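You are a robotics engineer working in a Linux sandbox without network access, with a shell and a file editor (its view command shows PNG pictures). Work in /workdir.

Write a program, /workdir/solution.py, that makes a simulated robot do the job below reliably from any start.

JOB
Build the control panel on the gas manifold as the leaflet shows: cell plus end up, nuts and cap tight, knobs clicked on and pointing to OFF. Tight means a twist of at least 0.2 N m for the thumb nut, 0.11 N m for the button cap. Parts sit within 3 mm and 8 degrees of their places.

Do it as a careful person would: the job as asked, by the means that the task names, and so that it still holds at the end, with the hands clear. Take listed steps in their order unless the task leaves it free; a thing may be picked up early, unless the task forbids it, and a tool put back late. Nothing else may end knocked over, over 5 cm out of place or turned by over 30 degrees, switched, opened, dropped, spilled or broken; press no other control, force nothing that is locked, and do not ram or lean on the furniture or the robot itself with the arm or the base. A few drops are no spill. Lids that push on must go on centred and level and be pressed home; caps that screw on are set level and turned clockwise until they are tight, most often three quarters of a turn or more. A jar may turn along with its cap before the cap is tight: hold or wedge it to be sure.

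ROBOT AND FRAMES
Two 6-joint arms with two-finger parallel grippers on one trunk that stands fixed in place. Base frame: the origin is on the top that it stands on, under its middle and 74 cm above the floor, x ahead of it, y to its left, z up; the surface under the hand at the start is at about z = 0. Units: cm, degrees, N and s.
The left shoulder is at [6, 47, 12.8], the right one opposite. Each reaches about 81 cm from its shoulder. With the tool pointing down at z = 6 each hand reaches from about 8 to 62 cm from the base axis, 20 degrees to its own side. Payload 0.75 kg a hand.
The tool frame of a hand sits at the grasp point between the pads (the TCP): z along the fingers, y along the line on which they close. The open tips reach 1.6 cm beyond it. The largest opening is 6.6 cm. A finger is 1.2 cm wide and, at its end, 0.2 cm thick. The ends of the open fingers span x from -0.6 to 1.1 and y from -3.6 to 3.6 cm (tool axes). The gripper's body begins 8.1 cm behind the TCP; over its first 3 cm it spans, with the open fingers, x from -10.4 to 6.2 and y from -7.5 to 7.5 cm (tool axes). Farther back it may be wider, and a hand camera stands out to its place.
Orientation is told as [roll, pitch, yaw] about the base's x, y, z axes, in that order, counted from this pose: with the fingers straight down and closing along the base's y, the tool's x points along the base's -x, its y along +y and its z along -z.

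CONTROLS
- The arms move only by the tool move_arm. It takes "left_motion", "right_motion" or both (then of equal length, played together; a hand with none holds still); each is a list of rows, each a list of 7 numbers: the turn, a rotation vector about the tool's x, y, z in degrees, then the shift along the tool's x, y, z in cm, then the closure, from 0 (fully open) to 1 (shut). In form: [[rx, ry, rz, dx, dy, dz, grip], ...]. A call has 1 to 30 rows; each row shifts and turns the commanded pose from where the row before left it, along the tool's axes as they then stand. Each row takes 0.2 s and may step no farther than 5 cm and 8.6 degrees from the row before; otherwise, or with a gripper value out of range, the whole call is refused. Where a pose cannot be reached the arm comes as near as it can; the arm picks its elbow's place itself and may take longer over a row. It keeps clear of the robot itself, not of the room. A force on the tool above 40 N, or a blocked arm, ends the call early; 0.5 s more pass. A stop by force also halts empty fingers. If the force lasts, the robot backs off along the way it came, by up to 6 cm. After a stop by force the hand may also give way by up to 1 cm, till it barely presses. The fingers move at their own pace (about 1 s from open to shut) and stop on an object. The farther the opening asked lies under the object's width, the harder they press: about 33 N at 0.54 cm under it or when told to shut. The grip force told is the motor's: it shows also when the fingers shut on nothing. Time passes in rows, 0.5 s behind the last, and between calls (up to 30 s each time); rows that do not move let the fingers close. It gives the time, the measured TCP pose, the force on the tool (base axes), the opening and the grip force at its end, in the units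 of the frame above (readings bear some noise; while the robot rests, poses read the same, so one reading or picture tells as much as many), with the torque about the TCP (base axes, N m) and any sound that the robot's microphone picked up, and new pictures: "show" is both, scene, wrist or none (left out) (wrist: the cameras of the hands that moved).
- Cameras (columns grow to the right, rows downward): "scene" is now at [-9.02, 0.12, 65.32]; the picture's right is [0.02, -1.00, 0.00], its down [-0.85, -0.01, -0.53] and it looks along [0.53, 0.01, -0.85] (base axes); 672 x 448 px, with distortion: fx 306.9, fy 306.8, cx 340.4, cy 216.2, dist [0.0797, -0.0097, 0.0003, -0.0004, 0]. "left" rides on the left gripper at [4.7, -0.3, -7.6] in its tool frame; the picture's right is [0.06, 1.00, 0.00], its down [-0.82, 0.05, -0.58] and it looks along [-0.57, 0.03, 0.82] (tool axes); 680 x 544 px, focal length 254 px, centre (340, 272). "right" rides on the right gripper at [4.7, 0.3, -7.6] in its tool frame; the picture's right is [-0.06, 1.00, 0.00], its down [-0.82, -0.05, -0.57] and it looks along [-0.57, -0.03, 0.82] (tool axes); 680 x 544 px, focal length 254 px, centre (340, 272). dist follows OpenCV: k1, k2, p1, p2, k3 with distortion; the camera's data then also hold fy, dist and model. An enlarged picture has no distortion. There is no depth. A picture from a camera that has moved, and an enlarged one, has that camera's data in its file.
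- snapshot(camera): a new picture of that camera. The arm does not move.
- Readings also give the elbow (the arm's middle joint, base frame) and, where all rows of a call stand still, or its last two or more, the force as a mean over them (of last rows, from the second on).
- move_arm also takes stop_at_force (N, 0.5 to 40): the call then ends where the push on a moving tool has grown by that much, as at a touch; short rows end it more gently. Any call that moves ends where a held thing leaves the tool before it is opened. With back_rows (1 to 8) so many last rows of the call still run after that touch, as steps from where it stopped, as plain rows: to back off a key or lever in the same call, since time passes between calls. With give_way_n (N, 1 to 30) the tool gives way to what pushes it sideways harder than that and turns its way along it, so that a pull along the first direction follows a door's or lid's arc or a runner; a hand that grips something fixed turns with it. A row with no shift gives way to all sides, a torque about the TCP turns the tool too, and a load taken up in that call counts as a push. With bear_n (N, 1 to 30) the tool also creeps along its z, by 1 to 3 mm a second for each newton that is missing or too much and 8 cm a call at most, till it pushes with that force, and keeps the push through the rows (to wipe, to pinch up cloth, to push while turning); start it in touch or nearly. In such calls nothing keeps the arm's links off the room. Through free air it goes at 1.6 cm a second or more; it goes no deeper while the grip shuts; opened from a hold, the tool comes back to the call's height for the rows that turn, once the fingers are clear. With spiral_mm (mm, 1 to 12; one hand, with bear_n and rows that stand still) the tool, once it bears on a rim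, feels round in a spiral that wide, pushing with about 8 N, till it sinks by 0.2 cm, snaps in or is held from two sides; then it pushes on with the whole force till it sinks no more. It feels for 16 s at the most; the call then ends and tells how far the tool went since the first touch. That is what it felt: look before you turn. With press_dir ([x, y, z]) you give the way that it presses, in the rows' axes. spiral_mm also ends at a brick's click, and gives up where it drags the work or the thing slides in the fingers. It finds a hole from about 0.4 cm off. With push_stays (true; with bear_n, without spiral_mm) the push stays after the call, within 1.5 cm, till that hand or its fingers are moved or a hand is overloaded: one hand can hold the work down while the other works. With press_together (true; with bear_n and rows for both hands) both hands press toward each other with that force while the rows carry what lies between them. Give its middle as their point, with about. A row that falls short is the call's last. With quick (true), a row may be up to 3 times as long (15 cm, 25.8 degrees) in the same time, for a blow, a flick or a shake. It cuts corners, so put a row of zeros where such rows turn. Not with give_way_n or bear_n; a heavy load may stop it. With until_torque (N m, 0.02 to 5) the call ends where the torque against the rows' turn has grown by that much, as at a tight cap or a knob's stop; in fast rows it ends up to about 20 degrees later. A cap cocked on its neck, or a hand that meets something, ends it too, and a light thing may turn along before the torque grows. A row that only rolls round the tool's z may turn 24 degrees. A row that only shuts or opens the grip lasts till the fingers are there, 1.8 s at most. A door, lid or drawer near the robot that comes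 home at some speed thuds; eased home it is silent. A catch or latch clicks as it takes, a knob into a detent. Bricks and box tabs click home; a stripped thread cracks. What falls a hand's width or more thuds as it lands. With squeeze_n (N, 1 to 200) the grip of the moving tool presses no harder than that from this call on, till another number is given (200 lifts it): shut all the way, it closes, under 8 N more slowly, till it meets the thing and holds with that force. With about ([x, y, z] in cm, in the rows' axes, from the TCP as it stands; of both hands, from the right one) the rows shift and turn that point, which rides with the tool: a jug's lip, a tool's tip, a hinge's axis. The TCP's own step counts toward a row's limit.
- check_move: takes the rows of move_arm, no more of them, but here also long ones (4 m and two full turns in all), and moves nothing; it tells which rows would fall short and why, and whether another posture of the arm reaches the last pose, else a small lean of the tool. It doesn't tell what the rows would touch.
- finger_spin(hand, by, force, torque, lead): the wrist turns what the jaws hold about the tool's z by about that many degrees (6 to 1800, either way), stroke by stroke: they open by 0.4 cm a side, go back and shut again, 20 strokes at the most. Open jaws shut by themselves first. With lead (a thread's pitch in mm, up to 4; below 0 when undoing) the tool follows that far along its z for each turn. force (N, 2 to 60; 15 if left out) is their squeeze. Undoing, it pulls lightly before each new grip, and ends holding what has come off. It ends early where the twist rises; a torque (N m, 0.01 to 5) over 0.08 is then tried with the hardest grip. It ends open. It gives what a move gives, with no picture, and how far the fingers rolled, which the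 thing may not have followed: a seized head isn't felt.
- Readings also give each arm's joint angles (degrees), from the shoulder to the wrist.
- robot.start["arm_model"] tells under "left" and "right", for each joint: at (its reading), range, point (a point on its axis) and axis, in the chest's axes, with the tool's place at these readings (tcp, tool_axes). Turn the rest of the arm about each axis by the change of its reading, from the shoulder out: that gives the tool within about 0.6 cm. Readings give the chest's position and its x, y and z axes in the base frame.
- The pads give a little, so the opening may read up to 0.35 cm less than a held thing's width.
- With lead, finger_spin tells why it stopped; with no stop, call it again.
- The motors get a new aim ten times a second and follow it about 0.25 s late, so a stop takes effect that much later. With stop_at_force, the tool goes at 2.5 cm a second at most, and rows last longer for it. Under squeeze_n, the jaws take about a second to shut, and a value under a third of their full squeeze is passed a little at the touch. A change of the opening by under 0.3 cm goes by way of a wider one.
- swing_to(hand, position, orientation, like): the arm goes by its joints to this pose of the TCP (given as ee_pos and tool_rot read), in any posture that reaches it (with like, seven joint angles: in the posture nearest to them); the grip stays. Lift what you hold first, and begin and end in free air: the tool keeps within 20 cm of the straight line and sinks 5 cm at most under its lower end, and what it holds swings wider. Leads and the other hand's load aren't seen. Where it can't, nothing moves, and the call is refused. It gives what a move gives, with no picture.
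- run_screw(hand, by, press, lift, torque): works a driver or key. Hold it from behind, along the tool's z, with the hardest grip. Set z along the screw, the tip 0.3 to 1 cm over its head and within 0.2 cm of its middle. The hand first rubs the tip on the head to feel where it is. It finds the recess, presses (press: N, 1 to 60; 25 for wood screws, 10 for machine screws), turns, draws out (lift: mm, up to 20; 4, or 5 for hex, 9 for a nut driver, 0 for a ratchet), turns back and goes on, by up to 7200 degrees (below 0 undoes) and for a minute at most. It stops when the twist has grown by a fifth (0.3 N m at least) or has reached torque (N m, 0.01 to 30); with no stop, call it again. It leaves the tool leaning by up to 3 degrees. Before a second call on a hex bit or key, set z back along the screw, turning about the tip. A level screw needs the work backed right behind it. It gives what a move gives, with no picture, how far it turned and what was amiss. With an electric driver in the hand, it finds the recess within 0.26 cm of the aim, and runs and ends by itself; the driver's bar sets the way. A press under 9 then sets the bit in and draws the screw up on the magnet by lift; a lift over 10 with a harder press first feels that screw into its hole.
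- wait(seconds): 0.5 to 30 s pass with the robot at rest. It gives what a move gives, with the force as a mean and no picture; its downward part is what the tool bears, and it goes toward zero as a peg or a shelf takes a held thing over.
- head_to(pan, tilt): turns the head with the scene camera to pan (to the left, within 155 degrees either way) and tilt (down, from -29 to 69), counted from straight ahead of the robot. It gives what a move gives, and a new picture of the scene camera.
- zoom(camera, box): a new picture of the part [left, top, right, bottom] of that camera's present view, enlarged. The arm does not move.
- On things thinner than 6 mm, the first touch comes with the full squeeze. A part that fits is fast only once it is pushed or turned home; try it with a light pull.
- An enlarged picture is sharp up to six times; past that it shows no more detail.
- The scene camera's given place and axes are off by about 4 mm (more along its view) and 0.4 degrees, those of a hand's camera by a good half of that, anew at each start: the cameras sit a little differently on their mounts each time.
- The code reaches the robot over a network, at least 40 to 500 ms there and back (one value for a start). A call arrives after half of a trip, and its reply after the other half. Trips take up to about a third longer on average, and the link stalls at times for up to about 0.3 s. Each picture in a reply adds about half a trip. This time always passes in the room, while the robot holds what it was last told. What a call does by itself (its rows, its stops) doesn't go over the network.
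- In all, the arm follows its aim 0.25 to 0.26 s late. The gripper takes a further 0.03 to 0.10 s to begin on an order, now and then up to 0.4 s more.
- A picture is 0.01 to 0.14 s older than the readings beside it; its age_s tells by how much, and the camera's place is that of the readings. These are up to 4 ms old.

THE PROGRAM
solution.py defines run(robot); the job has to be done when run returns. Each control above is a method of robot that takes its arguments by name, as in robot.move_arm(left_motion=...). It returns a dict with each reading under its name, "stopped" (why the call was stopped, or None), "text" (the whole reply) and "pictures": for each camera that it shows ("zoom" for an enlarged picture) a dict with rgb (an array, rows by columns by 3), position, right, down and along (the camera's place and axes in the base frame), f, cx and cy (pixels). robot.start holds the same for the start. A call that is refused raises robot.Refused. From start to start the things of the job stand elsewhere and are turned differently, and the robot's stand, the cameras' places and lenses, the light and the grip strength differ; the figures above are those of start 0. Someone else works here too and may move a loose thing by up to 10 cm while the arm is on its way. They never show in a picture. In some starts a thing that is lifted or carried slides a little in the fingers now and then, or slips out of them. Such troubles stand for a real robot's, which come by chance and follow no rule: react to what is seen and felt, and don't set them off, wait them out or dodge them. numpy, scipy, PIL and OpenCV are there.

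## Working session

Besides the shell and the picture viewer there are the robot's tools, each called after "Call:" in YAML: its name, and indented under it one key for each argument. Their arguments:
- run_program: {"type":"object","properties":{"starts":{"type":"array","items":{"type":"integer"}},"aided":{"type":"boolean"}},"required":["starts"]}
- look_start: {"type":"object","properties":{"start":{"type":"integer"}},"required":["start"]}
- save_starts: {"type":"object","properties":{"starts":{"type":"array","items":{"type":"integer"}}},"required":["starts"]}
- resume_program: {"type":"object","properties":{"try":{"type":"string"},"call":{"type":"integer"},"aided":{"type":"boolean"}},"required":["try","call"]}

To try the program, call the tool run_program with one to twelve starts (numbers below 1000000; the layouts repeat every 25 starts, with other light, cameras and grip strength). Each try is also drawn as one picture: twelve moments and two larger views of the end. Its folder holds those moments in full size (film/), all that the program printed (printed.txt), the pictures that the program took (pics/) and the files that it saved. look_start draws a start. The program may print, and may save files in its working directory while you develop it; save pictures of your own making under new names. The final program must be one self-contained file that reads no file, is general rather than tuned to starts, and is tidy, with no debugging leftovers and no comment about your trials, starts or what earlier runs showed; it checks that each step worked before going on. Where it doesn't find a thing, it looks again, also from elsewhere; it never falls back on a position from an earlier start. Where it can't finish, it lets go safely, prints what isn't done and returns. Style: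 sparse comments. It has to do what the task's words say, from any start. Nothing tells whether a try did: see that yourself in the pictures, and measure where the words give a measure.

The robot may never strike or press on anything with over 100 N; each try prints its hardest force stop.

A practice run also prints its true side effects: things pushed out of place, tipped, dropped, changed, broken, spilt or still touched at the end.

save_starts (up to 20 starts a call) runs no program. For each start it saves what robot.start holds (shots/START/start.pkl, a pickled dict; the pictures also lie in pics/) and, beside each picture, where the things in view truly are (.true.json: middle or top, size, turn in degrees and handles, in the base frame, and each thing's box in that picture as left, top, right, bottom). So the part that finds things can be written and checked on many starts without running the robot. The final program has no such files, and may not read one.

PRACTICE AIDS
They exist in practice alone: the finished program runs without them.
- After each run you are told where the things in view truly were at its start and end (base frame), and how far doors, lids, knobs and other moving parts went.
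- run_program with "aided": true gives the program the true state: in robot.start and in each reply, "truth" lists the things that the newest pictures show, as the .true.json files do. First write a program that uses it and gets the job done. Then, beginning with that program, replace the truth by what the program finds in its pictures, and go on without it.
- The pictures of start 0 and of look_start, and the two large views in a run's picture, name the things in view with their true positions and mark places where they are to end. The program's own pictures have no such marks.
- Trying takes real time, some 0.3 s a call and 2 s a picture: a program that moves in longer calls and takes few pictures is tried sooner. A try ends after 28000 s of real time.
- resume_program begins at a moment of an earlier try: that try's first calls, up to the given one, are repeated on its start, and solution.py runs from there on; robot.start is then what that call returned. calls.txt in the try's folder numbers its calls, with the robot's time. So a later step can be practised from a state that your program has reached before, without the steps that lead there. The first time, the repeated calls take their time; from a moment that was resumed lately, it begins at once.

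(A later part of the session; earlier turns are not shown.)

```bash
cd /workdir/dev && cat p4_fit.py p5_kin.py p6_arm.py
```

```text
# ---------------------------------------------------------------- fitting shapes to pictures

class View:
    """A picture with its camera's pose; `blind` marks the pixels that the robot covers."""

    def __init__(self, picture, camera=None):
        rgb = picture['rgb']
        self.f, self.c = picture['f'], np.array([picture['cx'], picture['cy']])
        if 'dist' in picture:
            K = np.array([[self.f, 0, self.c[0]], [0, picture['fy'], self.c[1]], [0, 0, 1]])
            flat = np.array([[self.f, 0, self.c[0]], [0, self.f, self.c[1]], [0, 0, 1]])
            rgb = cv2.undistort(rgb, K, np.array(picture['dist'], float), None, flat)
        self.rgb = rgb
        self.size = np.array(rgb.shape[1::-1])
        self.camera = camera_of(picture) if camera is None else camera
        self.blind = np.zeros(rgb.shape[:2], np.uint8)
        self.cover, self.maps, self.mat = [], {}, None
        r, g, b = cv2.split(cv2.GaussianBlur(rgb.astype(np.float32), (0, 0), 0.7))
        self.tones = cv2.merge([(r + g + b) / 3, 1.6 * (r - g), 0.8 * (g - b)])

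    @property
    def eye(self):
        return self.camera[:3, 3]

    def seen_from(self, frame):
        """The same view with its poses told in another frame."""
        view = copy.copy(self)
        view.camera, view.cover = inv(frame) @ self.camera, [(shape, inv(frame) @ T) for shape, T in self.cover]
        return view

    def project(self, P):
        Q = apply(inv(self.camera), P)
        return Q[..., :2] / np.maximum(Q[..., 2:], 0.3) * self.f + self.c

    def ray(self, uv):
        uv = np.asarray(uv, float)
        return unit(np.concatenate([(uv - self.c) / self.f, np.ones_like(uv[..., :1])], -1)) @ self.camera[:3, :3].T

    def on_level(self, uv, z):
        d = self.ray(uv)
        return self.eye + d * (z - self.eye[2]) / np.minimum(d[..., 2:], -0.02)

    def scale_at(self, p):
        return self.f / max(apply(inv(self.camera), p)[2], 2.0)

    def shows(self, uv, margin=3):
        return ((uv >= margin) & (uv < self.size - 1 - margin)).all(-1)

    def edges(self, shape, T, step):
        """The shape's edge samples that this view shows, in the shape's frame."""
        P, D, w = shape.edges(apply(inv(T), self.eye), step)
        W = apply(T, P)
        keep = self.shows(self.project(W)) & (apply(inv(self.camera), W)[:, 2] > 2)
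        for other, U in self.cover:
            keep &= ~other.hides(apply(inv(U), W), apply(inv(U), self.eye))
        return P[keep], D[keep], w[keep]

    def normals(self, W, D):
        uv = self.project(W)
        along = unit(self.project(W + 0.02 * D) - uv)
        return uv, along[:, ::-1] * (1, -1)

    def nearest_edges(self, uv, normal, window):
        """The offset of the likeliest edge along each normal, and how clear it is (0 to 1)."""
        offsets = np.arange(-int(2 * window) - 3, int(2 * window) + 4)
        along = normal[:, ::-1] * (1, -1)
        tones = 0
        for side in (-1.5, 0, 1.5):
            at = ((uv + side * along)[:, None] + offsets[:, None] * normal[:, None]).astype(np.float32)
            tones = tones + cv2.remap(self.tones, at, None, cv2.INTER_LINEAR, borderMode=cv2.BORDER_REPLICATE) / 3
        slope = norm(tones[:, 2:] - tones[:, :-2], axis=-1)
        before, here, after = slope[:, :-2], slope[:, 1:-1], slope[:, 2:]
        strength = here / (tones[:, 2:-2, 0] + 14)
        clear = strength ** 2 / (strength ** 2 + 0.012) * ((here >= before) & (here >= after))
        k = (clear * strength ** 0.3 * np.exp(-0.5 * (offsets[2:-2] / window) ** 2)).argmax(1)
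        a, b, c, clear = (values[np.arange(len(k)), k] for values in (before, here, after, clear))
        return offsets[2:-2][k] + np.clip(0.5 * (a - c) / np.minimum(a - 2 * b + c, -1e-6), -0.5, 0.5), clear

    def silhouette(self, shape, T, step=0.4):
        mask = np.zeros(self.rgb.shape[:2], np.uint8)
        for P in shape.skins(step):
            cv2.fillConvexPoly(mask, cv2.convexHull((8 * self.project(apply(T, P))).astype(np.int32)), 1, shift=3)
        return mask

    def colours(self):
        """Soft masks of the parts' colours, judged against the mat's."""
        if 'colours' not in self.maps:
            r, g, b = cv2.split(np.log((cv2.GaussianBlur(self.rgb.astype(np.float32), (0, 0), 1) + 4) / self.mat))
            light, red, yellow = (r + g + b) / 3, r - g, g - b
            green = (np.abs(red) < 0.05) & (np.abs(yellow) < 0.06) & (light > -0.9)
            if green.mean() > 0.03:
                light -= np.percentile(light[green], 60)

            def over(x, level, width):
                return np.clip((x - level) / width + 0.5, 0, 1)

            plain = over(0.12, yellow, 0.1) * over(red, 0.1, 0.08) * over(0.5, red, 0.1)
            self.maps['colours'] = {
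                'brass': over(yellow, 0.42, 0.12) * over(red, 0.15, 0.1), 'red': over(red, 0.7, 0.2) * over(0.3, yellow, 0.2),
                'blue': over(-0.3, yellow, 0.1) * over(-0.05, red, 0.1), 'black': plain * over(-0.6, light, 0.25),
                'steel': plain * over(light, -0.7, 0.25) * over(0.02, yellow, 0.06),
                'card': over(yellow, 0.14, 0.1) * over(red, 0.25, 0.1)}
        return self.maps['colours']

    def edge_maps(self, blur):
        """Soft maps of where edges of eight directions lie."""
        if blur in self.maps:
            return self.maps[blur]
        tones = cv2.GaussianBlur(self.tones, (0, 0), max(0.6, blur / 3))
        gain = max(1, blur / 3) / 4 / (tones[..., :1] + 14)
        gx, gy = (cv2.Sobel(tones, cv2.CV_32F, *d) * gain for d in ((1, 0), (0, 1)))
        size = np.sqrt((gx * gx + gy * gy).sum(-1)) + 1e-6
        maps = []
        for a in np.arange(8) * np.pi / 8:
            share = ((np.float32(np.cos(a)) * gx + np.float32(np.sin(a)) * gy) ** 2).sum(-1) / size ** 2
            strength = cv2.GaussianBlur(share ** 4 * size ** 2 / (size ** 2 + 0.012), (0, 0), blur / 2)
            maps.append(strength - cv2.blur(strength, (int(6 * blur) | 1,) * 2))
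        self.maps[blur] = np.array(maps) * (self.blind == 0)
        return self.maps[blur]


def camera_of(picture):
    axes = np.array([picture['right'], picture['down'], picture['along']]).T
    return pose(picture['position'], Rotation.from_matrix(axes).as_matrix())


def mat_colour(picture):
    rgb = picture['rgb'].reshape(-1, 3).astype(np.float32) + 4
    green = rgb[:, 1] / np.sqrt(rgb[:, 0] * rgb[:, 2])
    return np.median(rgb[(green > np.percentile(green, 90)) & (rgb[:, 1] > 50)], 0)


class Fit:
    """A fitted pose, the share of its edges that were found, and the information on its nudge."""

    def __init__(self, T, share=0.0, count=0, information=None):
        self.T, self.share, self.count, self.information = T, share, count, information


def edge_scores(view, shape, poses, blur, step):
    """How well the shape's edges lie on the picture's at each pose; all poses are near the first."""
    P, D, w = view.edges(shape, poses[0], step)
    maps = view.edge_maps(blur)
    scores = []
    for chunk in np.array_split(poses, len(poses) // 400 + 1):
        uv = view.project(apply_each(chunk, P))
        d = view.project(apply_each(chunk, P + 0.02 * D)) - uv
        k = np.round(np.arctan2(d[..., 1], d[..., 0]) * 8 / np.pi + 4).astype(int) % 8
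        u, v = np.moveaxis(np.clip(np.round(uv), 0, view.size - 1).astype(int), -1, 0)
        scores.append((maps[k, v, u] * view.shows(uv)) @ w)
    return np.concatenate(scores)


def search(view, shape, poses, blur, step, best=1):
    return poses[np.argsort(-edge_scores(view, shape, poses, blur, step), kind='stable')[:best]]


def refine(views, shape, T, spread, reach=8, step=0.3, prior=None):
    """Pulls the shape's edges onto those in the views; spread is the doubt on each part of a nudge."""
    prior = T if prior is None else prior
    stiffness = np.diag(1 / np.square(np.maximum(spread, 1e-4)))
    for window in np.geomspace(reach, 1.5, 7):
        rows, found, total = [], 0.0, 0.0
        for view in views:
            P, D, w = view.edges(shape, T, step)
            if not len(P):
                continue
            uv, n = view.normals(apply(T, P), D @ T[:3, :3].T)
            at, clear = view.nearest_edges(uv, n, window)
            rows.append((view, P, n, uv + at[:, None] * n, w * clear))
            found += (w * (clear > 0.2) * (np.abs(at) < 1.8)).sum()
            total += w.sum()
        if total < 6:
            return Fit(prior)
        for _ in range(3):
            H, slope = np.zeros((6, 6)), np.zeros(6)
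            for view, P, n, target, w in rows:
                W = apply(T, P)
                Q = apply(inv(view.camera), W)
                miss = ((view.project(W) - target) * n).sum(1)
                pull = np.c_[n, -(n * Q[:, :2]).sum(1) / Q[:, 2]] * view.f / Q[:, 2:] @ view.camera[:3, :3].T
                J = np.c_[pull, np.radians(np.cross(W - T[:3, 3], pull))]
                weight = w / (1 + (miss / (0.6 * window)) ** 2) ** 2 * min(1, 40 / w.sum().clip(1)) / (0.5 * window) ** 2
                H += J.T @ (J * weight[:, None])
                slope += J.T @ (weight * miss)
            T = nudged(T, -np.linalg.solve(H + stiffness, slope + stiffness @ gap(T, prior)))
    return Fit(T, found / total, total, H)


def grid(T, spans, steps):
    """T itself, then nudges of it on a grid."""
    axes = [np.arange(-int(s / d), int(s / d) + 1) * d for s, d in zip(spans, steps)]
    v = np.r_[np.zeros((1, 6)), np.stack(np.meshgrid(*axes), -1).reshape(-1, 6)]
    poses = np.tile(T, (len(v), 1, 1))
    poses[:, :3, 3] += v[:, :3]
    poses[:, :3, :3] = turn(v[:, 3:]) @ T[:3, :3]
    return poses


# ---------------------------------------------------------------- kinematics
# Joints: waist, shoulder, elbow, forearm roll, wrist pitch, wrist roll.

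SHOULDER_Y = {'left': 47.0, 'right': -47.0}
UPPER_ARM, FOREARM, HAND = 30.594, 30.0, 19.97
JOINT_AXES = (Z, Y, Y, Z, Y, Z)
LINKS = (0, UPPER_ARM, 0, FOREARM, 0, HAND)
LOWER = np.array([-170, -80, 7, -100, 14, -168])
UPPER = np.array([170, 79, 160, 100, 123, 168])


def shoulder(side):
    return np.array([6.0, SHOULDER_Y[side], 12.8])


def joint_frames(side, q):
    """The frame after each joint, then the tool's."""
    frames, T = [], pose(shoulder(side))
    for axis, c, s, length in zip(JOINT_AXES, np.cos(np.radians(q)), np.sin(np.radians(q)), LINKS):
        R = [[c, -s, 0], [s, c, 0], [0, 0, 1]] if axis[2] else [[c, 0, s], [0, 1, 0], [-s, 0, c]]
        frames.append(T @ pose(R=R))
        T = frames[-1] @ pose(length * Z)
    return frames + [T]


def forward(side, q):
    return joint_frames(side, q)[-1]


def inverse(side, T):
    """Joint angles, elbow up, for one pose or many; the elbow reads zero where a pose is out of reach."""
    w = T[..., :3, 3] - HAND * T[..., :3, 2] - shoulder(side)
    d = norm(w, axis=-1)
    bend = np.pi - np.arccos(np.clip((UPPER_ARM ** 2 + FOREARM ** 2 - d * d) / (2 * UPPER_ARM * FOREARM), -1, 1))
    lift = np.arccos(w[..., 2] / d) - np.arctan2(FOREARM * np.sin(bend), UPPER_ARM + FOREARM * np.cos(bend))
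    waist = np.arctan2(w[..., 1], w[..., 0])
    cw, sw, cp, sp = np.cos(waist), np.sin(waist), np.cos(lift + bend), np.sin(lift + bend)
    rows = [cw * cp, sw * cp, -sp, -sw, cw, 0 * d, cw * sp, sw * sp, cp]
    W = np.stack(rows, -1).reshape(T[..., :3, :3].shape) @ T[..., :3, :3]
    angles = [waist, lift, bend, np.arctan2(W[..., 1, 2], W[..., 0, 2]),
              np.arccos(np.clip(W[..., 2, 2], -1, 1)), np.arctan2(W[..., 2, 1], -W[..., 2, 0])]
    return np.degrees(np.stack(angles, -1))


def jacobian(side, q):
    """The tool's shift (cm) and turn (radians) for a radian at each joint."""
    frames = joint_frames(side, q)
    axes = np.array([F[:3, :3] @ a for F, a in zip(frames, JOINT_AXES)])
    arms = frames[-1][:3, 3] - np.array([F[:3, 3] for F in frames[:-1]])
    return np.c_[np.cross(axes, arms), axes].T


def read_pose(reply, side):
    R = Rotation.from_euler('xyz', reply[side + '_tool_rot'], degrees=True).as_matrix() @ DOWN
    return pose(reply[side + '_ee_pos'], R)


# ---------------------------------------------------------------- an arm

OPEN = 6.6
WRIST, ALL_JOINTS = [3, 4, 5], [0, 1, 2, 3, 4, 5]


FINGER_LEVELS = ((1.6, -0.23, 0.75, 0.0, 0.22), (-2.9, -1.88, 1.7, 0.44, 2.1), (-5.2, -3.1, 2.6, 0.6, 2.7),
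                 (-6.6, -3.3, 2.7, 0.7, 2.8))
PALM = Shape(box(-6.0, 4.0, -7.5, 7.5, -14, -8.1), box(-11.0, -5.0, -3.0, 3.0, -16, -8.1),
             box(2.5, 6.4, -1.7, 1.7, -11, -6.9), box(-4.5, 4.5, -4.5, 4.5, -24, -14))


@functools.cache
def fingers(width, margin=0.0):
    """Both fingers in the tool's frame, from their height, x span and y span at some levels."""
    return Shape(*[Hull([(x, s * (width / 2 + y), z + margin) for z, x0, x1, y0, y1 in levels
                         for x in (x0 - margin, x1 + margin) for y in (y0 - margin, y1 + margin)])
                   for s in (1, -1) for levels in zip(FINGER_LEVELS, FINGER_LEVELS[1:])])


def finger_outlines(width):
    ends = (((0.65, -0.013, 1.59), (-0.13, -0.013, 1.59)), ((-0.3, 0.007, 1.39), (-1.3, 0.284, -1.41)),
            ((0.783, 0.267, 1.44), (1.078, 0.885, -0.01)))
    return Shape(*[Wire(*(np.array(pair) + width / 2 * Y) * (1, s, 1)) for pair in ends for s in (1, -1)])


class Trouble(Exception):
    """A step did not go as planned."""


class Arm:
    """Moves a hand in true poses, making up for the joints' offsets and friction."""

    def __init__(self, robot, side):
        self.robot, self.side = robot, side
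        self.offsets = np.zeros(6)
        self.given_mount = inv(read_pose(robot.start, side)) @ camera_of(robot.start['pictures'][side])
        self.mount = self.given_mount
        self.lead = {1: np.array([0.13, 0.5, 0.15, 0.13, 0.13, 0.13]),
                     -1: np.array([-0.13, -1.4, -0.55, -0.13, -0.2, -0.13])}
        self.closure, self.load = 0.0, None
        self.first = robot.start['pictures'][side]
        self.mat = mat_colour(self.first)
        self.take(robot.start)
        self.lose_aim()

    def take(self, reply):
        self.reply = reply
        self.q = inverse(self.side, read_pose(reply, self.side))
        self.width = reply[self.side + '_grip_width']
        self.force = np.array(reply[self.side + '_force'])
        return reply

    def lose_aim(self):
        self.aim, self.way, self.aim_known = self.q.copy(), np.zeros(6), False

    @property
    def tool(self):
        return forward(self.side, self.q + self.offsets)

    def joints_for(self, T):
        return inverse(self.side, T) - self.offsets

    def reaches(self, T, margin=0.0):
        q = self.joints_for(T)
        return bool((q > LOWER + margin).all() and (q < UPPER - margin).all())

    def send(self, aims, **options):
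        """Plays joint aims as rows. Returns why the call ended early, or None."""
        rows, here = [], forward(self.side, self.aim)
        for start, end in zip([self.aim] + aims, aims):
            d = gap(forward(self.side, end), here)
            n = int(max(norm(d[:3]) / 4.6, norm(d[3:]) / 8.2)) + 1
            for i in range(1, n + 1):
                there = forward(self.side, start + (end - start) * i / n)
                step = inv(here) @ there
                rows.append([*map(float, turn_of(step)), *map(float, step[:3, 3]), self.closure])
                here = there
        for i in range(0, len(rows), 30):
            reply = self.take(self.robot.move_arm(**{self.side + '_motion': rows[i:i + 30]}, **options))
            short = [key for key in reply if 'out of reach' in key or 'short' in key]
            if reply['stopped'] or short:
                self.lose_aim()
                self.aim_known = 'now the measured' in (reply['stopped'] or '')
                return reply['stopped'] or short[0]
        self.aim = aims[-1].copy()
        return None

    def set_aim(self):
        """Restores the knowledge of the commanded pose; the hand must be in free air."""
        T = forward(self.side, self.q + (self.lead[1] + self.lead[-1]) / 2)
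        angles = Rotation.from_matrix(T[:3, :3] @ DOWN).as_euler('xyz', degrees=True)
        self.take(self.robot.swing_to(hand=self.side, position=T[:3, 3].tolist(), orientation=angles.tolist(),
                                      like=list(self.reply[self.side + '_joint angles'])))
        self.aim, self.way, self.aim_known = inverse(self.side, T), np.zeros(6), True

    def follow(self, path, free=True, **options):
        """Leads the joints along a path of angles, each aim ahead of its joint by the friction band."""
        start, aims = self.q.copy(), []
        lead, turned, way = self.aim - self.q, self.q.copy(), self.way.copy()
        for q in path:
            moved = np.abs(q - turned) > 0.08
            now = np.where(moved, np.sign(q - turned), way)
            lead = np.where(now != way, np.where(now > 0, self.lead[1], self.lead[-1]), lead)
            way, turned = now, np.where(moved, q, turned)
            aims.append(q + lead)
        stopped = self.send(aims + aims[-1:], **options)
        if stopped:
            return stopped
        self.way = way
        last = path[-min(len(path), 5)] if len(path) > 5 else start
        for j in np.flatnonzero((self.q - last) * way > 0.6) if free and self.aim_known else ():
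            band = self.lead[int(way[j])]
            band[j] += (0.7 if j == 1 else 0.3) * (self.aim[j] - self.q[j] - band[j])
        return None

    def straight(self, A, B, spacing=0.25):
        """True joint angles along the line from A to B, where it is within reach."""
        start, end = inverse(self.side, A), inverse(self.side, B)
        n = int(max(norm(B[:3, 3] - A[:3, 3]), np.abs(end - start).max() / 5) / spacing) + 2
        s = np.linspace(0, 1, n)[:, None]
        blend = start + s * (end - start)
        poses = np.array([forward(self.side, q) for q in blend])
        poses[:, :3, 3] = A[:3, 3] + s * (B[:3, 3] - A[:3, 3])
        q = inverse(self.side, poses)
        return np.where(((q > LOWER) & (q < UPPER)).all(), q, blend)

    def path(self, goals, speed):
        """Joint angles, a row apart, for straight moves through the goals that ease in and out."""
        rows = []
        for A, B in zip([self.tool, *goals], goals):
            points = self.straight(A, B, 0.6)
            poses = [forward(self.side, q) for q in points]
            steps = np.array([gap(b, a) for a, b in zip(poses, poses[1:])])
            effort = np.r_[0, np.cumsum(np.maximum(norm(steps[:, :3], axis=1) / speed, norm(steps[:, 3:], axis=1) / 38) + 1e-6)]
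            if effort[-1] < 0.01 and B is not goals[-1]:
                continue
            n = int(effort[-1] / 0.2) + 2
            pace = np.minimum(np.minimum(np.arange(n) + 0.7, np.arange(n)[::-1] + 0.45), 1)
            marks = np.cumsum(pace) / pace.sum() * effort[-1]
            rows += list(np.array([np.interp(marks, effort, column) for column in points.T]).T - self.offsets)
        return rows

    def move(self, *goals, speed=18.0, **options):
        stopped = self.follow(self.path(goals, speed), **options)
        if stopped:
            raise Trouble(stopped)

    def raised(self, T, height):
        """T lifted, and drawn in toward the shoulder as far as that takes."""
        T = shifted(T, height * Z)
        w = T[:3, 3] - HAND * T[:3, 2] - shoulder(self.side)
        spare = np.sqrt(max(60.0 ** 2 - w[2] ** 2, 0)) - norm(w[:2])
        return shifted(T, min(spare, 0) * unit(w * (1, 1, 0)))

    def looking_at(self, point, yaw, lean, distance):
        R = tool_axes(yaw, lean)
        return pose(point - distance * R @ turn(-13 * Y) @ Z - R @ self.mount[:3, 3], R)

    def miss(self, goal, point):
        """How far the given point of the tool, and its attitude, are from the goal."""
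        return gap(goal @ pose(point), self.tool @ pose(point))

    def trim(self, goal, point=(0, 0, 0), side=0.08, height=0.2, tilt=1.2, spin=1.0, tries=4):
        """Closes in on the goal, with as few of the big, sticky joints as will do."""
        limits = np.array([side, side, height, tilt, tilt, spin])
        for attempt in range(tries + 1):
            miss = self.miss(goal, point) / limits
            if max(norm(miss[:2]), abs(miss[2]), norm(miss[3:5]), abs(miss[5])) < 1:
                return True
            if attempt == tries:
                return False
            J = jacobian(self.side, self.q + self.offsets)
            J[:3] += np.cross(J[3:].T, self.tool[:3, :3] @ point).T
            J = np.r_[np.radians(J[:3]), J[3:]] / limits[:, None]
            for joints in (WRIST, [1] + WRIST, [0] + WRIST, [0, 1] + WRIST, [1, 2] + WRIST, ALL_JOINTS):
                step = np.zeros(6)
                step[joints] = np.linalg.lstsq(J[:, joints], miss, rcond=None)[0]
                left = miss - J @ step
                if max(abs(left[2]), norm(left[3:5])) < 0.75:
                    break
            self.step(step)

    def step(self, change, **options):
        """A small change of the joints' angles; joints that are not asked to move keep their aim."""
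        way = np.where(np.abs(change) > 0.04, np.sign(change), 0)
        middle = (self.lead[1] + self.lead[-1]) / 2
        fresh = self.q + change + middle + 0.85 * (np.where(way > 0, self.lead[1], self.lead[-1]) - middle)
        aim = np.where(way == 0, self.aim, np.where(way == self.way, self.aim + change, fresh))
        self.way = np.where(way == 0, self.way, way)
        stopped = self.send([(self.aim + aim) / 2, aim], **options)
        if stopped:
            raise Trouble(stopped)

    def set_width(self, width, **options):
        self.closure = float(np.clip(1 - width / OPEN, 0, 1))
        return self.send([self.aim], **options)

    def shoot(self, around=None, size=0.0):
        """A picture from the hand, enlarged to about `size` cm around a point if one is given."""
        if around is None:
            picture = self.robot.snapshot(camera=self.side)['pictures'][self.side]
        else:
            picture = enlarge(self.robot, self.side, self.first, apply(inv(self.tool @ self.mount), around), size)
        view = View(picture)
        view.mat = self.mat
        view.q, view.width = inverse(self.side, view.camera @ inv(self.given_mount)), self.width
        self.place_view(view)
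        return view

    def place_view(self, view):
        view.tool = forward(self.side, view.q + self.offsets)
        view.camera = view.tool @ self.mount
        view.cover = [(fingers(round(view.width, 1), 0.07), view.tool)]
        view.blind[:] = 0
        for body, _, _ in view.cover[0][0].members:
            outline = cv2.convexHull(view.project(apply(view.tool, body.corners)).astype(np.int32))
            cv2.fillConvexPoly(view.blind, outline, 1)


def enlarge(robot, camera, lens, point, height):
    """An enlarged picture about `height` cm high around a point given in the camera's frame."""
    size = np.array(lens['rgb'].shape[1::-1])
    half = size / 2 * np.clip(height / point[2] * lens['f'] / size[1], 1 / 6, 0.95)
    centre = np.clip(point[:2] / point[2] * lens['f'] + (lens['cx'], lens['cy']), half, size - half)
    corners = [int(round(v)) for v in (*(centre - half), *(centre + half))]
    return robot.zoom(camera=camera, box=corners)['pictures']['zoom']
```

```bash
cd /workdir/dev && cat p70_calib.py p71_find.py p8_plan.py
```

```text
# ---------------------------------------------------------------- calibration

class Calibration:
    """Finds the joints' offsets, the hand cameras' places and the manifold's pose from sightings."""

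    DOUBT = np.r_[0.7, 0.5, 0.5, np.tile([1.5, 1.5, 1.5, 3, 3, 5, 0.25, 0.25, 0.25, 0.25, 0.25, 0.25], 2)]
    PLAY = np.diag(np.square([0.08, 0.08, 0.08, 0.3, 0.3, 0.3]))

    def __init__(self, arms, manifold):
        self.arms, self.first_guess, self.manifold = arms, manifold, manifold
        self.sightings, self.values = [], np.zeros(27)

    def see_fingers(self, arm, view):
        view.camera, view.cover = arm.given_mount, []
        view.blind[:] = 0
        shape = finger_outlines(view.width)
        guess = search(view, shape, grid(np.eye(4), [0.7] * 3 + [0] * 3, [0.07] * 3 + [1] * 3), 6, 0.15)[0]
        fit = refine([view], shape, guess, [0.3] * 3 + [0.25] * 3, reach=8, step=0.08, prior=np.eye(4))
        if fit.share > 0.7:
            doubt = inv(fit.information + 1e-3 * np.eye(6)) + np.diag(np.square([0.04, 0.02, 0.04, 0.1, 0.1, 0.1]))
            self.add(arm, None, view.camera, fit.T, doubt)
        return fit.share > 0.7

    def see_manifold(self, arm, view, shape):
        hand = view.tool @ pose(-8 * Z)
        span = (1.5, 1.5, 2) if self.count(arm) >= 2 else (5, 5, 10)
        guesses = hand @ grid(np.eye(4), (0, 0, 0, *span), (1, 1, 1, 0.5, 0.5, 1)) @ inv(hand) @ self.manifold
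        fit = max((refine([view], shape, T, [3, 3, 3, 6, 6, 6], reach=10)
                   for T in search(view, shape, guesses, 7, 0.8, best=45)[::15]), key=lambda f: f.share)
        fit = refine([view], shape, fit.T, [3, 3, 3, 6, 6, 6], reach=3, step=0.2)
        if fit.share > 0.7:
            lever = np.eye(6)
            lever[:3, 3:] = np.radians(np.cross(np.eye(3), fit.T[:3, 3] - view.tool[:3, 3])).T
            self.add(arm, view.q, view.camera, fit.T, inv(fit.information) + lever @ self.PLAY @ lever.T)
        return fit

    def count(self, arm):
        return sum(who is arm and q is not None for who, q, *_ in self.sightings)

    def add(self, arm, q, camera, T, doubt):
        self.sightings.append((arm, q, camera, T, np.linalg.cholesky(inv(doubt)).T))
        self.values = least_squares(self.misses, self.values, loss='soft_l1', x_scale=self.DOUBT, ftol=1e-4).x
        self.misses(self.values)

    def misses(self, values):
        self.manifold = nudged(self.first_guess, np.r_[values[:2], 0, 0, 0, values[2]])
        for arm, own in zip(self.arms, values[3:].reshape(2, 12)):
            arm.offsets, arm.mount = own[:6].copy(), nudged(arm.given_mount, own[6:])
        found = [values / self.DOUBT]
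        for arm, q, camera, T, weight in self.sightings:
            seen = np.eye(4) if q is None else inv(forward(arm.side, q + arm.offsets)) @ self.manifold
            found.append(weight @ gap(camera @ inv(arm.mount) @ seen, T))
        return np.concatenate(found)


# ---------------------------------------------------------------- finding things

ON_TABLE = [1, 1, 0.01, 0.01, 0.01, 15]


def agreement(view, kind, T):
    """How well the part's colour fills its outline and ends there, from -1 to 1."""
    inside = view.silhouette(kind.body, T)
    reach = 2 * int(0.3 * view.scale_at(T[:3, 3])) + 3
    around = cv2.dilate(inside, np.ones((reach, reach), np.uint8)) > inside
    colour, clear = view.colours()[kind.colour], (view.blind | view.silhouette(kind.trim, T)) == 0
    inside, around = colour[clear & (inside > 0)], colour[clear & around]
    return inside.mean() - around.mean() if len(inside) > 20 and len(around) > 20 else 0.0


def read_pointer(view, T):
    """The knob's pose, turned to where its white line is."""
    a, r = np.meshgrid(np.radians(np.arange(360)), np.linspace(0.45, 1.35, 10), indexing='ij')
    P = np.stack([r * np.cos(a), r * np.sin(a), np.full(a.shape, KNOB.height)], -1)
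    light = cv2.remap(view.tones, view.project(apply(T, P)).astype(np.float32), None, cv2.INTER_LINEAR)[..., 0]
    light = ndimage.gaussian_filter1d(light.mean(1), 4, mode='wrap')
    return T @ flat_pose(0, 0, 0, light.argmax()) if light.max() > 1.5 * np.median(light) else T


def settle(view, kind, T, spread, reach=0.45, prior=None):
    """Fits a part near T; reach is in cm."""
    scale = view.scale_at(T[:3, 3])
    if kind is KNOB:
        T = read_pointer(view, refine([view], KNOB.body, T, spread, max(3, reach * scale), 5 / scale, prior).T)
        reach, prior = reach / 2, None if prior is None else pose(prior[:3, 3], swing(T[:3, 2], prior[:3, 2]) @ T[:3, :3])
    return refine([view], kind.shape, T, spread, max(3, reach * scale), np.clip(5 / scale, 0.08, 0.25), prior)


def identify(view, kind, guesses, span, spread=ON_TABLE):
    """The best fit of a part among guesses of its pose, each of which may be `span` off."""
    scale = view.scale_at(guesses[0][:3, 3])
    blur = float(np.clip(round(0.3 * scale), 3, 12))
    step = 0.6 * blur / scale
    leads = []
    for T in guesses:
        poses = grid(T, [span, span, 0, 0, 0, 0], [step, step, 1, 1, 1, 1])
        scores = edge_scores(view, kind.shape, poses, blur, max(0.3, kind.radius / 20))
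        leads.append((scores.max(), poses[scores.argmax()]))
    leads = sorted(leads, key=lambda lead: -lead[0])[:16]
    leads = sorted(leads, key=lambda lead: -lead[0] * (0.3 + agreement(view, kind, lead[1])))[:5]
    fits = [settle(view, kind, T, spread) for _, T in leads]
    return max((Thing(kind, f.T, f.share + agreement(view, kind, f.T) - 0.2 * (f.T[2, 2] < 0.9)) for f in fits), key=lambda thing: thing.score)


def resting_poses(kind, x, y, z=0.0):
    return [flat_pose(x, y, z, yaw) @ rest for rest in kind.rests
            for yaw in (range(0, 360, 15) if kind is VALVE or abs(rest[2, 2]) < 0.9 else [0])]


def seeds(view, kind, taken):
    """Places on the table where the picture shows a patch of the part's colour and size."""
    cell = 0.3
    P = np.stack(np.meshgrid(np.arange(-4, 76, cell), np.arange(-66, 62, cell), [min(kind.height / 2, 1.6)], indexing='ij'), -1)[:, :, 0]
    uv = view.project(P)
    colour = view.colours()[kind.colour] * (taken == 0) * (view.blind == 0)
    colour = cv2.remap(colour, uv.astype(np.float32), None, cv2.INTER_LINEAR)
    size = min(kind.radius, 1.3 if kind is VALVE else 9) / cell
    patch = cv2.GaussianBlur(colour, (0, 0), 0.6 * size) - cv2.GaussianBlur(colour, (0, 0), 1.8 * size)
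    peaks = (patch == ndimage.maximum_filter(patch, int(2.2 * size) | 1)) & (patch > 0.09)
    return P[peaks & view.shows(uv, 6)]


def find_parts(views, kinds, furniture):
    """All parts of these kinds that lie on the table in the views, the clearest first."""
    places = []
    for view in views:
        view.cover += furniture
        taken = np.max([view.silhouette(shape, T, 0.8) for shape, T in furniture], 0)
        places += [(kind, p) for kind in kinds for p in seeds(view, kind, taken)]
    things, tried = [], []
    for kind, p in places:
        if any(kind is other and norm(p - q) < 1.2 for other, q in tried):
            continue
        tried.append((kind, p))
        view = max(views, key=lambda v: np.min([v.project(p), v.size - v.project(p)]))
        things.append(identify(view, kind, resting_poses(kind, *p[:2]), 1.5))
    found = []
    for thing in sorted(things, key=lambda thing: -thing.score):
        if thing.score > 1.1 and all(norm(thing.middle - other.middle) > 2.4 for other in found):
            found.append(thing)
    return found


def find_fixed(view, shape, T, spans):
    guess = search(view, shape, grid(T, [*spans[:2], 0, 0, 0, spans[2]], [0.5, 0.5, 1, 1, 1, 1.5]), 2.5, 0.8)[0]
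    return refine([view], shape, guess, [2, 2, 0.01, 0.01, 0.01, 3], reach=3)


def find_fascia(whole, tiles):
    poses = np.concatenate([grid(flat_pose(24, 0, 0, yaw), [20, 24, 0, 0, 0, 0], [0.6, 1.2, 1, 1, 1, 1]) for yaw in range(-45, 46, 2)])
    fits = [refine(tiles, FASCIA.shape, T @ flat_pose(0, 0, 0, yaw), ON_TABLE, reach=10)
            for T in search(whole, FASCIA.body, poses, 2.5, 1.5, best=30)[::6] for yaw in (0, 180)]
    best = max(fits, key=lambda fit: fit.share)
    return Thing(FASCIA, best.T, best.share)


# ---------------------------------------------------------------- planning

class Terrain:
    """The heights of all that stands on the table, widened by several margins."""

    CELL, CORNER, SIZE = 0.2, np.array([-20.0, -90.0]), np.array([560, 900])
    MARGINS = (0.2, 0.4, 0.8, 1.4)

    def __init__(self, items, base=None):
        self.height = np.zeros(self.SIZE, np.float32) if base is None else base.height.copy()
        for shape, T in items:
            P = apply(T, shape.cloud(0.2))
            np.maximum.at(self.height, self.cells(P), P[:, 2])
        sizes = [2 * round(m / self.CELL) + 1 for m in self.MARGINS]
        self.maps = [cv2.dilate(self.height, cv2.getStructuringElement(cv2.MORPH_ELLIPSE, (k, k))) for k in sizes]

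    def cells(self, P):
        ij = np.clip(((P[..., :2] - self.CORNER) / self.CELL).astype(int), 0, self.SIZE - 1)
        return ij[..., 0], ij[..., 1]

    def room(self, poses, points, above):
        """For each pose, the widest margin that keeps the points free, or zero."""
        found = []
        for chunk in np.array_split(poses, len(poses) // 500 + 1):
            P = apply_each(chunk, points)
            cells, z = self.cells(P), P[..., 2] - above
            found.append(np.max([m * (z >= H[cells]).all(1) for m, H in zip(self.MARGINS, self.maps)], 0))
        return np.concatenate(found)

    def free_spot(self, near, radius):
        free = ndimage.distance_transform_edt(self.height < 0.1) * self.CELL
        P = (np.moveaxis(np.indices(self.SIZE), 0, -1) + 0.5) * self.CELL + self.CORNER
        cost = norm(P - near, axis=-1) - 5 * np.minimum(free, radius) + 100 * (P[..., 0] < 8)
        return P.reshape(-1, 2)[cost.argmin()]


@functools.cache
def finger_points(width):
    z, x0, x1, y0, y1 = np.array(FINGER_LEVELS)[::-1].T
    points = []
    for level in (1.6, 1.2, 0.7, 0.1, -0.6, -1.3, -2.1, -2.9, -4, -5.2, -6.6):
        xs = np.linspace(np.interp(level, z, x0), np.interp(level, z, x1), 3 if level > 0 else 5)
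        points += [(x, s * (width / 2 + np.interp(level, z, y)), level) for x in xs for y in (y0, y1) for s in (1, -1)]
    return np.array(points)


class Grasp:
    """The tool's pose in a part's frame, the width there and the opening on the way in."""

    def __init__(self, T, width):
        self.T, self.width, self.opening = T, width, min(OPEN, width + 1.3)


def grasps_for(thing):
    spin = np.eye(3)
    if len(thing.kind.grips) > 5 and abs(thing.T[2, 2]) < 0.95:
        spin = turn(heading(thing.T[2]) * Z)
    found = []
    for centre, axis, width, depth in thing.kind.grips:
        for y in (spin @ axis, -spin @ axis):
            for angle in np.arange(0, 360, 7.5):
                z = turn(angle * y) @ -Z
                x = np.cross(y, z)
                found.append(Grasp(pose(centre - (1.6 - depth) * z - 0.15 * x, np.c_[x, y, z]), width))
    return found


def strain(side, tools):
    """How awkward each pose is for the arm, both as it is and lifted; infinite where it is out of reach."""
    total = 0
    for lift in (0, 4):
        q = inverse(side, shifted(tools, lift * Z))
        margin = np.minimum(q - LOWER, UPPER - q) - (2, 2, 3, 4, 4, 12)
        total = total + np.where(margin.min(-1) > 0, 0, np.inf) + 0.6 * (np.clip(1 - margin / 18, 0, 1) ** 2).sum(-1)
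    return total + 0.1 * (q[..., 5] / 100) ** 2


def grasp_costs(terrain, T, grasps, lean_cost):
    """The cost of each grasp on a part at T, for the left and the right hand."""
    tools = T @ np.array([g.T for g in grasps])
    lean = np.degrees(np.arccos(np.clip(-tools[:, 2, 2], -1, 1)))
    costs = np.full((2, len(grasps)), np.inf)
    able = np.flatnonzero((lean < 58) & (np.abs(tools[:, 2, 1]) < 0.6))
    if len(able):
        costs[:, able] = [strain(side, tools[able]) for side in ('left', 'right')]
    costs += lean_cost * (lean / 30) ** 2 + 20 * tools[:, 2, 1] ** 2
    openings = np.array([g.opening for g in grasps])
    for opening in set(openings):
        able = np.flatnonzero(np.isfinite(costs).any(0) & (openings == opening))
        if len(able):
            room = terrain.room(tools[able], finger_points(opening), 0.15)
            palm = terrain.room(tools[able], PALM.cloud(2.0), 0.5)
            costs[:, able] += np.where((room > 0) & (palm > 0.5), 0.8 / room.clip(0.1) + 1.5 / palm.clip(0.1) - 1.6, np.inf)
    return costs


def plan(terrain, thing, goals, lean_cost):
    """The first leg of the best way to one of the goals, by way of the table if need be.

    Gives the hand's index, the grasp, the pose to put the part in, and whether that is a goal.
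    """
    kind, grasps = thing.kind, grasps_for(thing)
    start = grasp_costs(terrain, thing.T, grasps, 0.5)
    ends = np.array([grasp_costs(terrain, T, grasps, lean_cost) for T in goals])
    options = [(start + end, T, True) for end, T in zip(ends, goals)]
    detour = 5.0
    if min(costs.min() for costs, _, _ in options) > detour and kind is not FASCIA:
        spots = [terrain.free_spot(near, kind.radius + 5) for near in ((22, 0), (28, 22), (28, -22))]
        rests = kind.rests[:1] + ([thing.T @ pose(-thing.T[:3, :3].T @ (thing.T[:3, 3] * (1, 1, 0)))] if thing.T[2, 2] < 0.7 else [])
        stops = [flat_pose(*spot, 0, yaw) @ rest for spot in spots for rest in rests for yaw in range(0, 360, 30)]
        costs = np.array([grasp_costs(terrain, T, grasps, 0.5) for T in stops])
        to_go = (costs + ends.min(0)).min((1, 2))
        onward = (costs + (detour + to_go)[:, None, None]).min(0)
        to_go = np.minimum(to_go, (costs + onward).min((1, 2)))
        options += [(start + cost + detour + rest, T, False) for cost, rest, T in zip(costs, to_go, stops)]
    costs, T, final = min(options, key=lambda option: option[0].min())
    if not np.isfinite(costs.min()):
        raise Trouble(f'no way to take the {kind.name}')
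    hand, index = np.unravel_index(costs.argmin(), costs.shape)
    return hand, grasps[index], T, final
```

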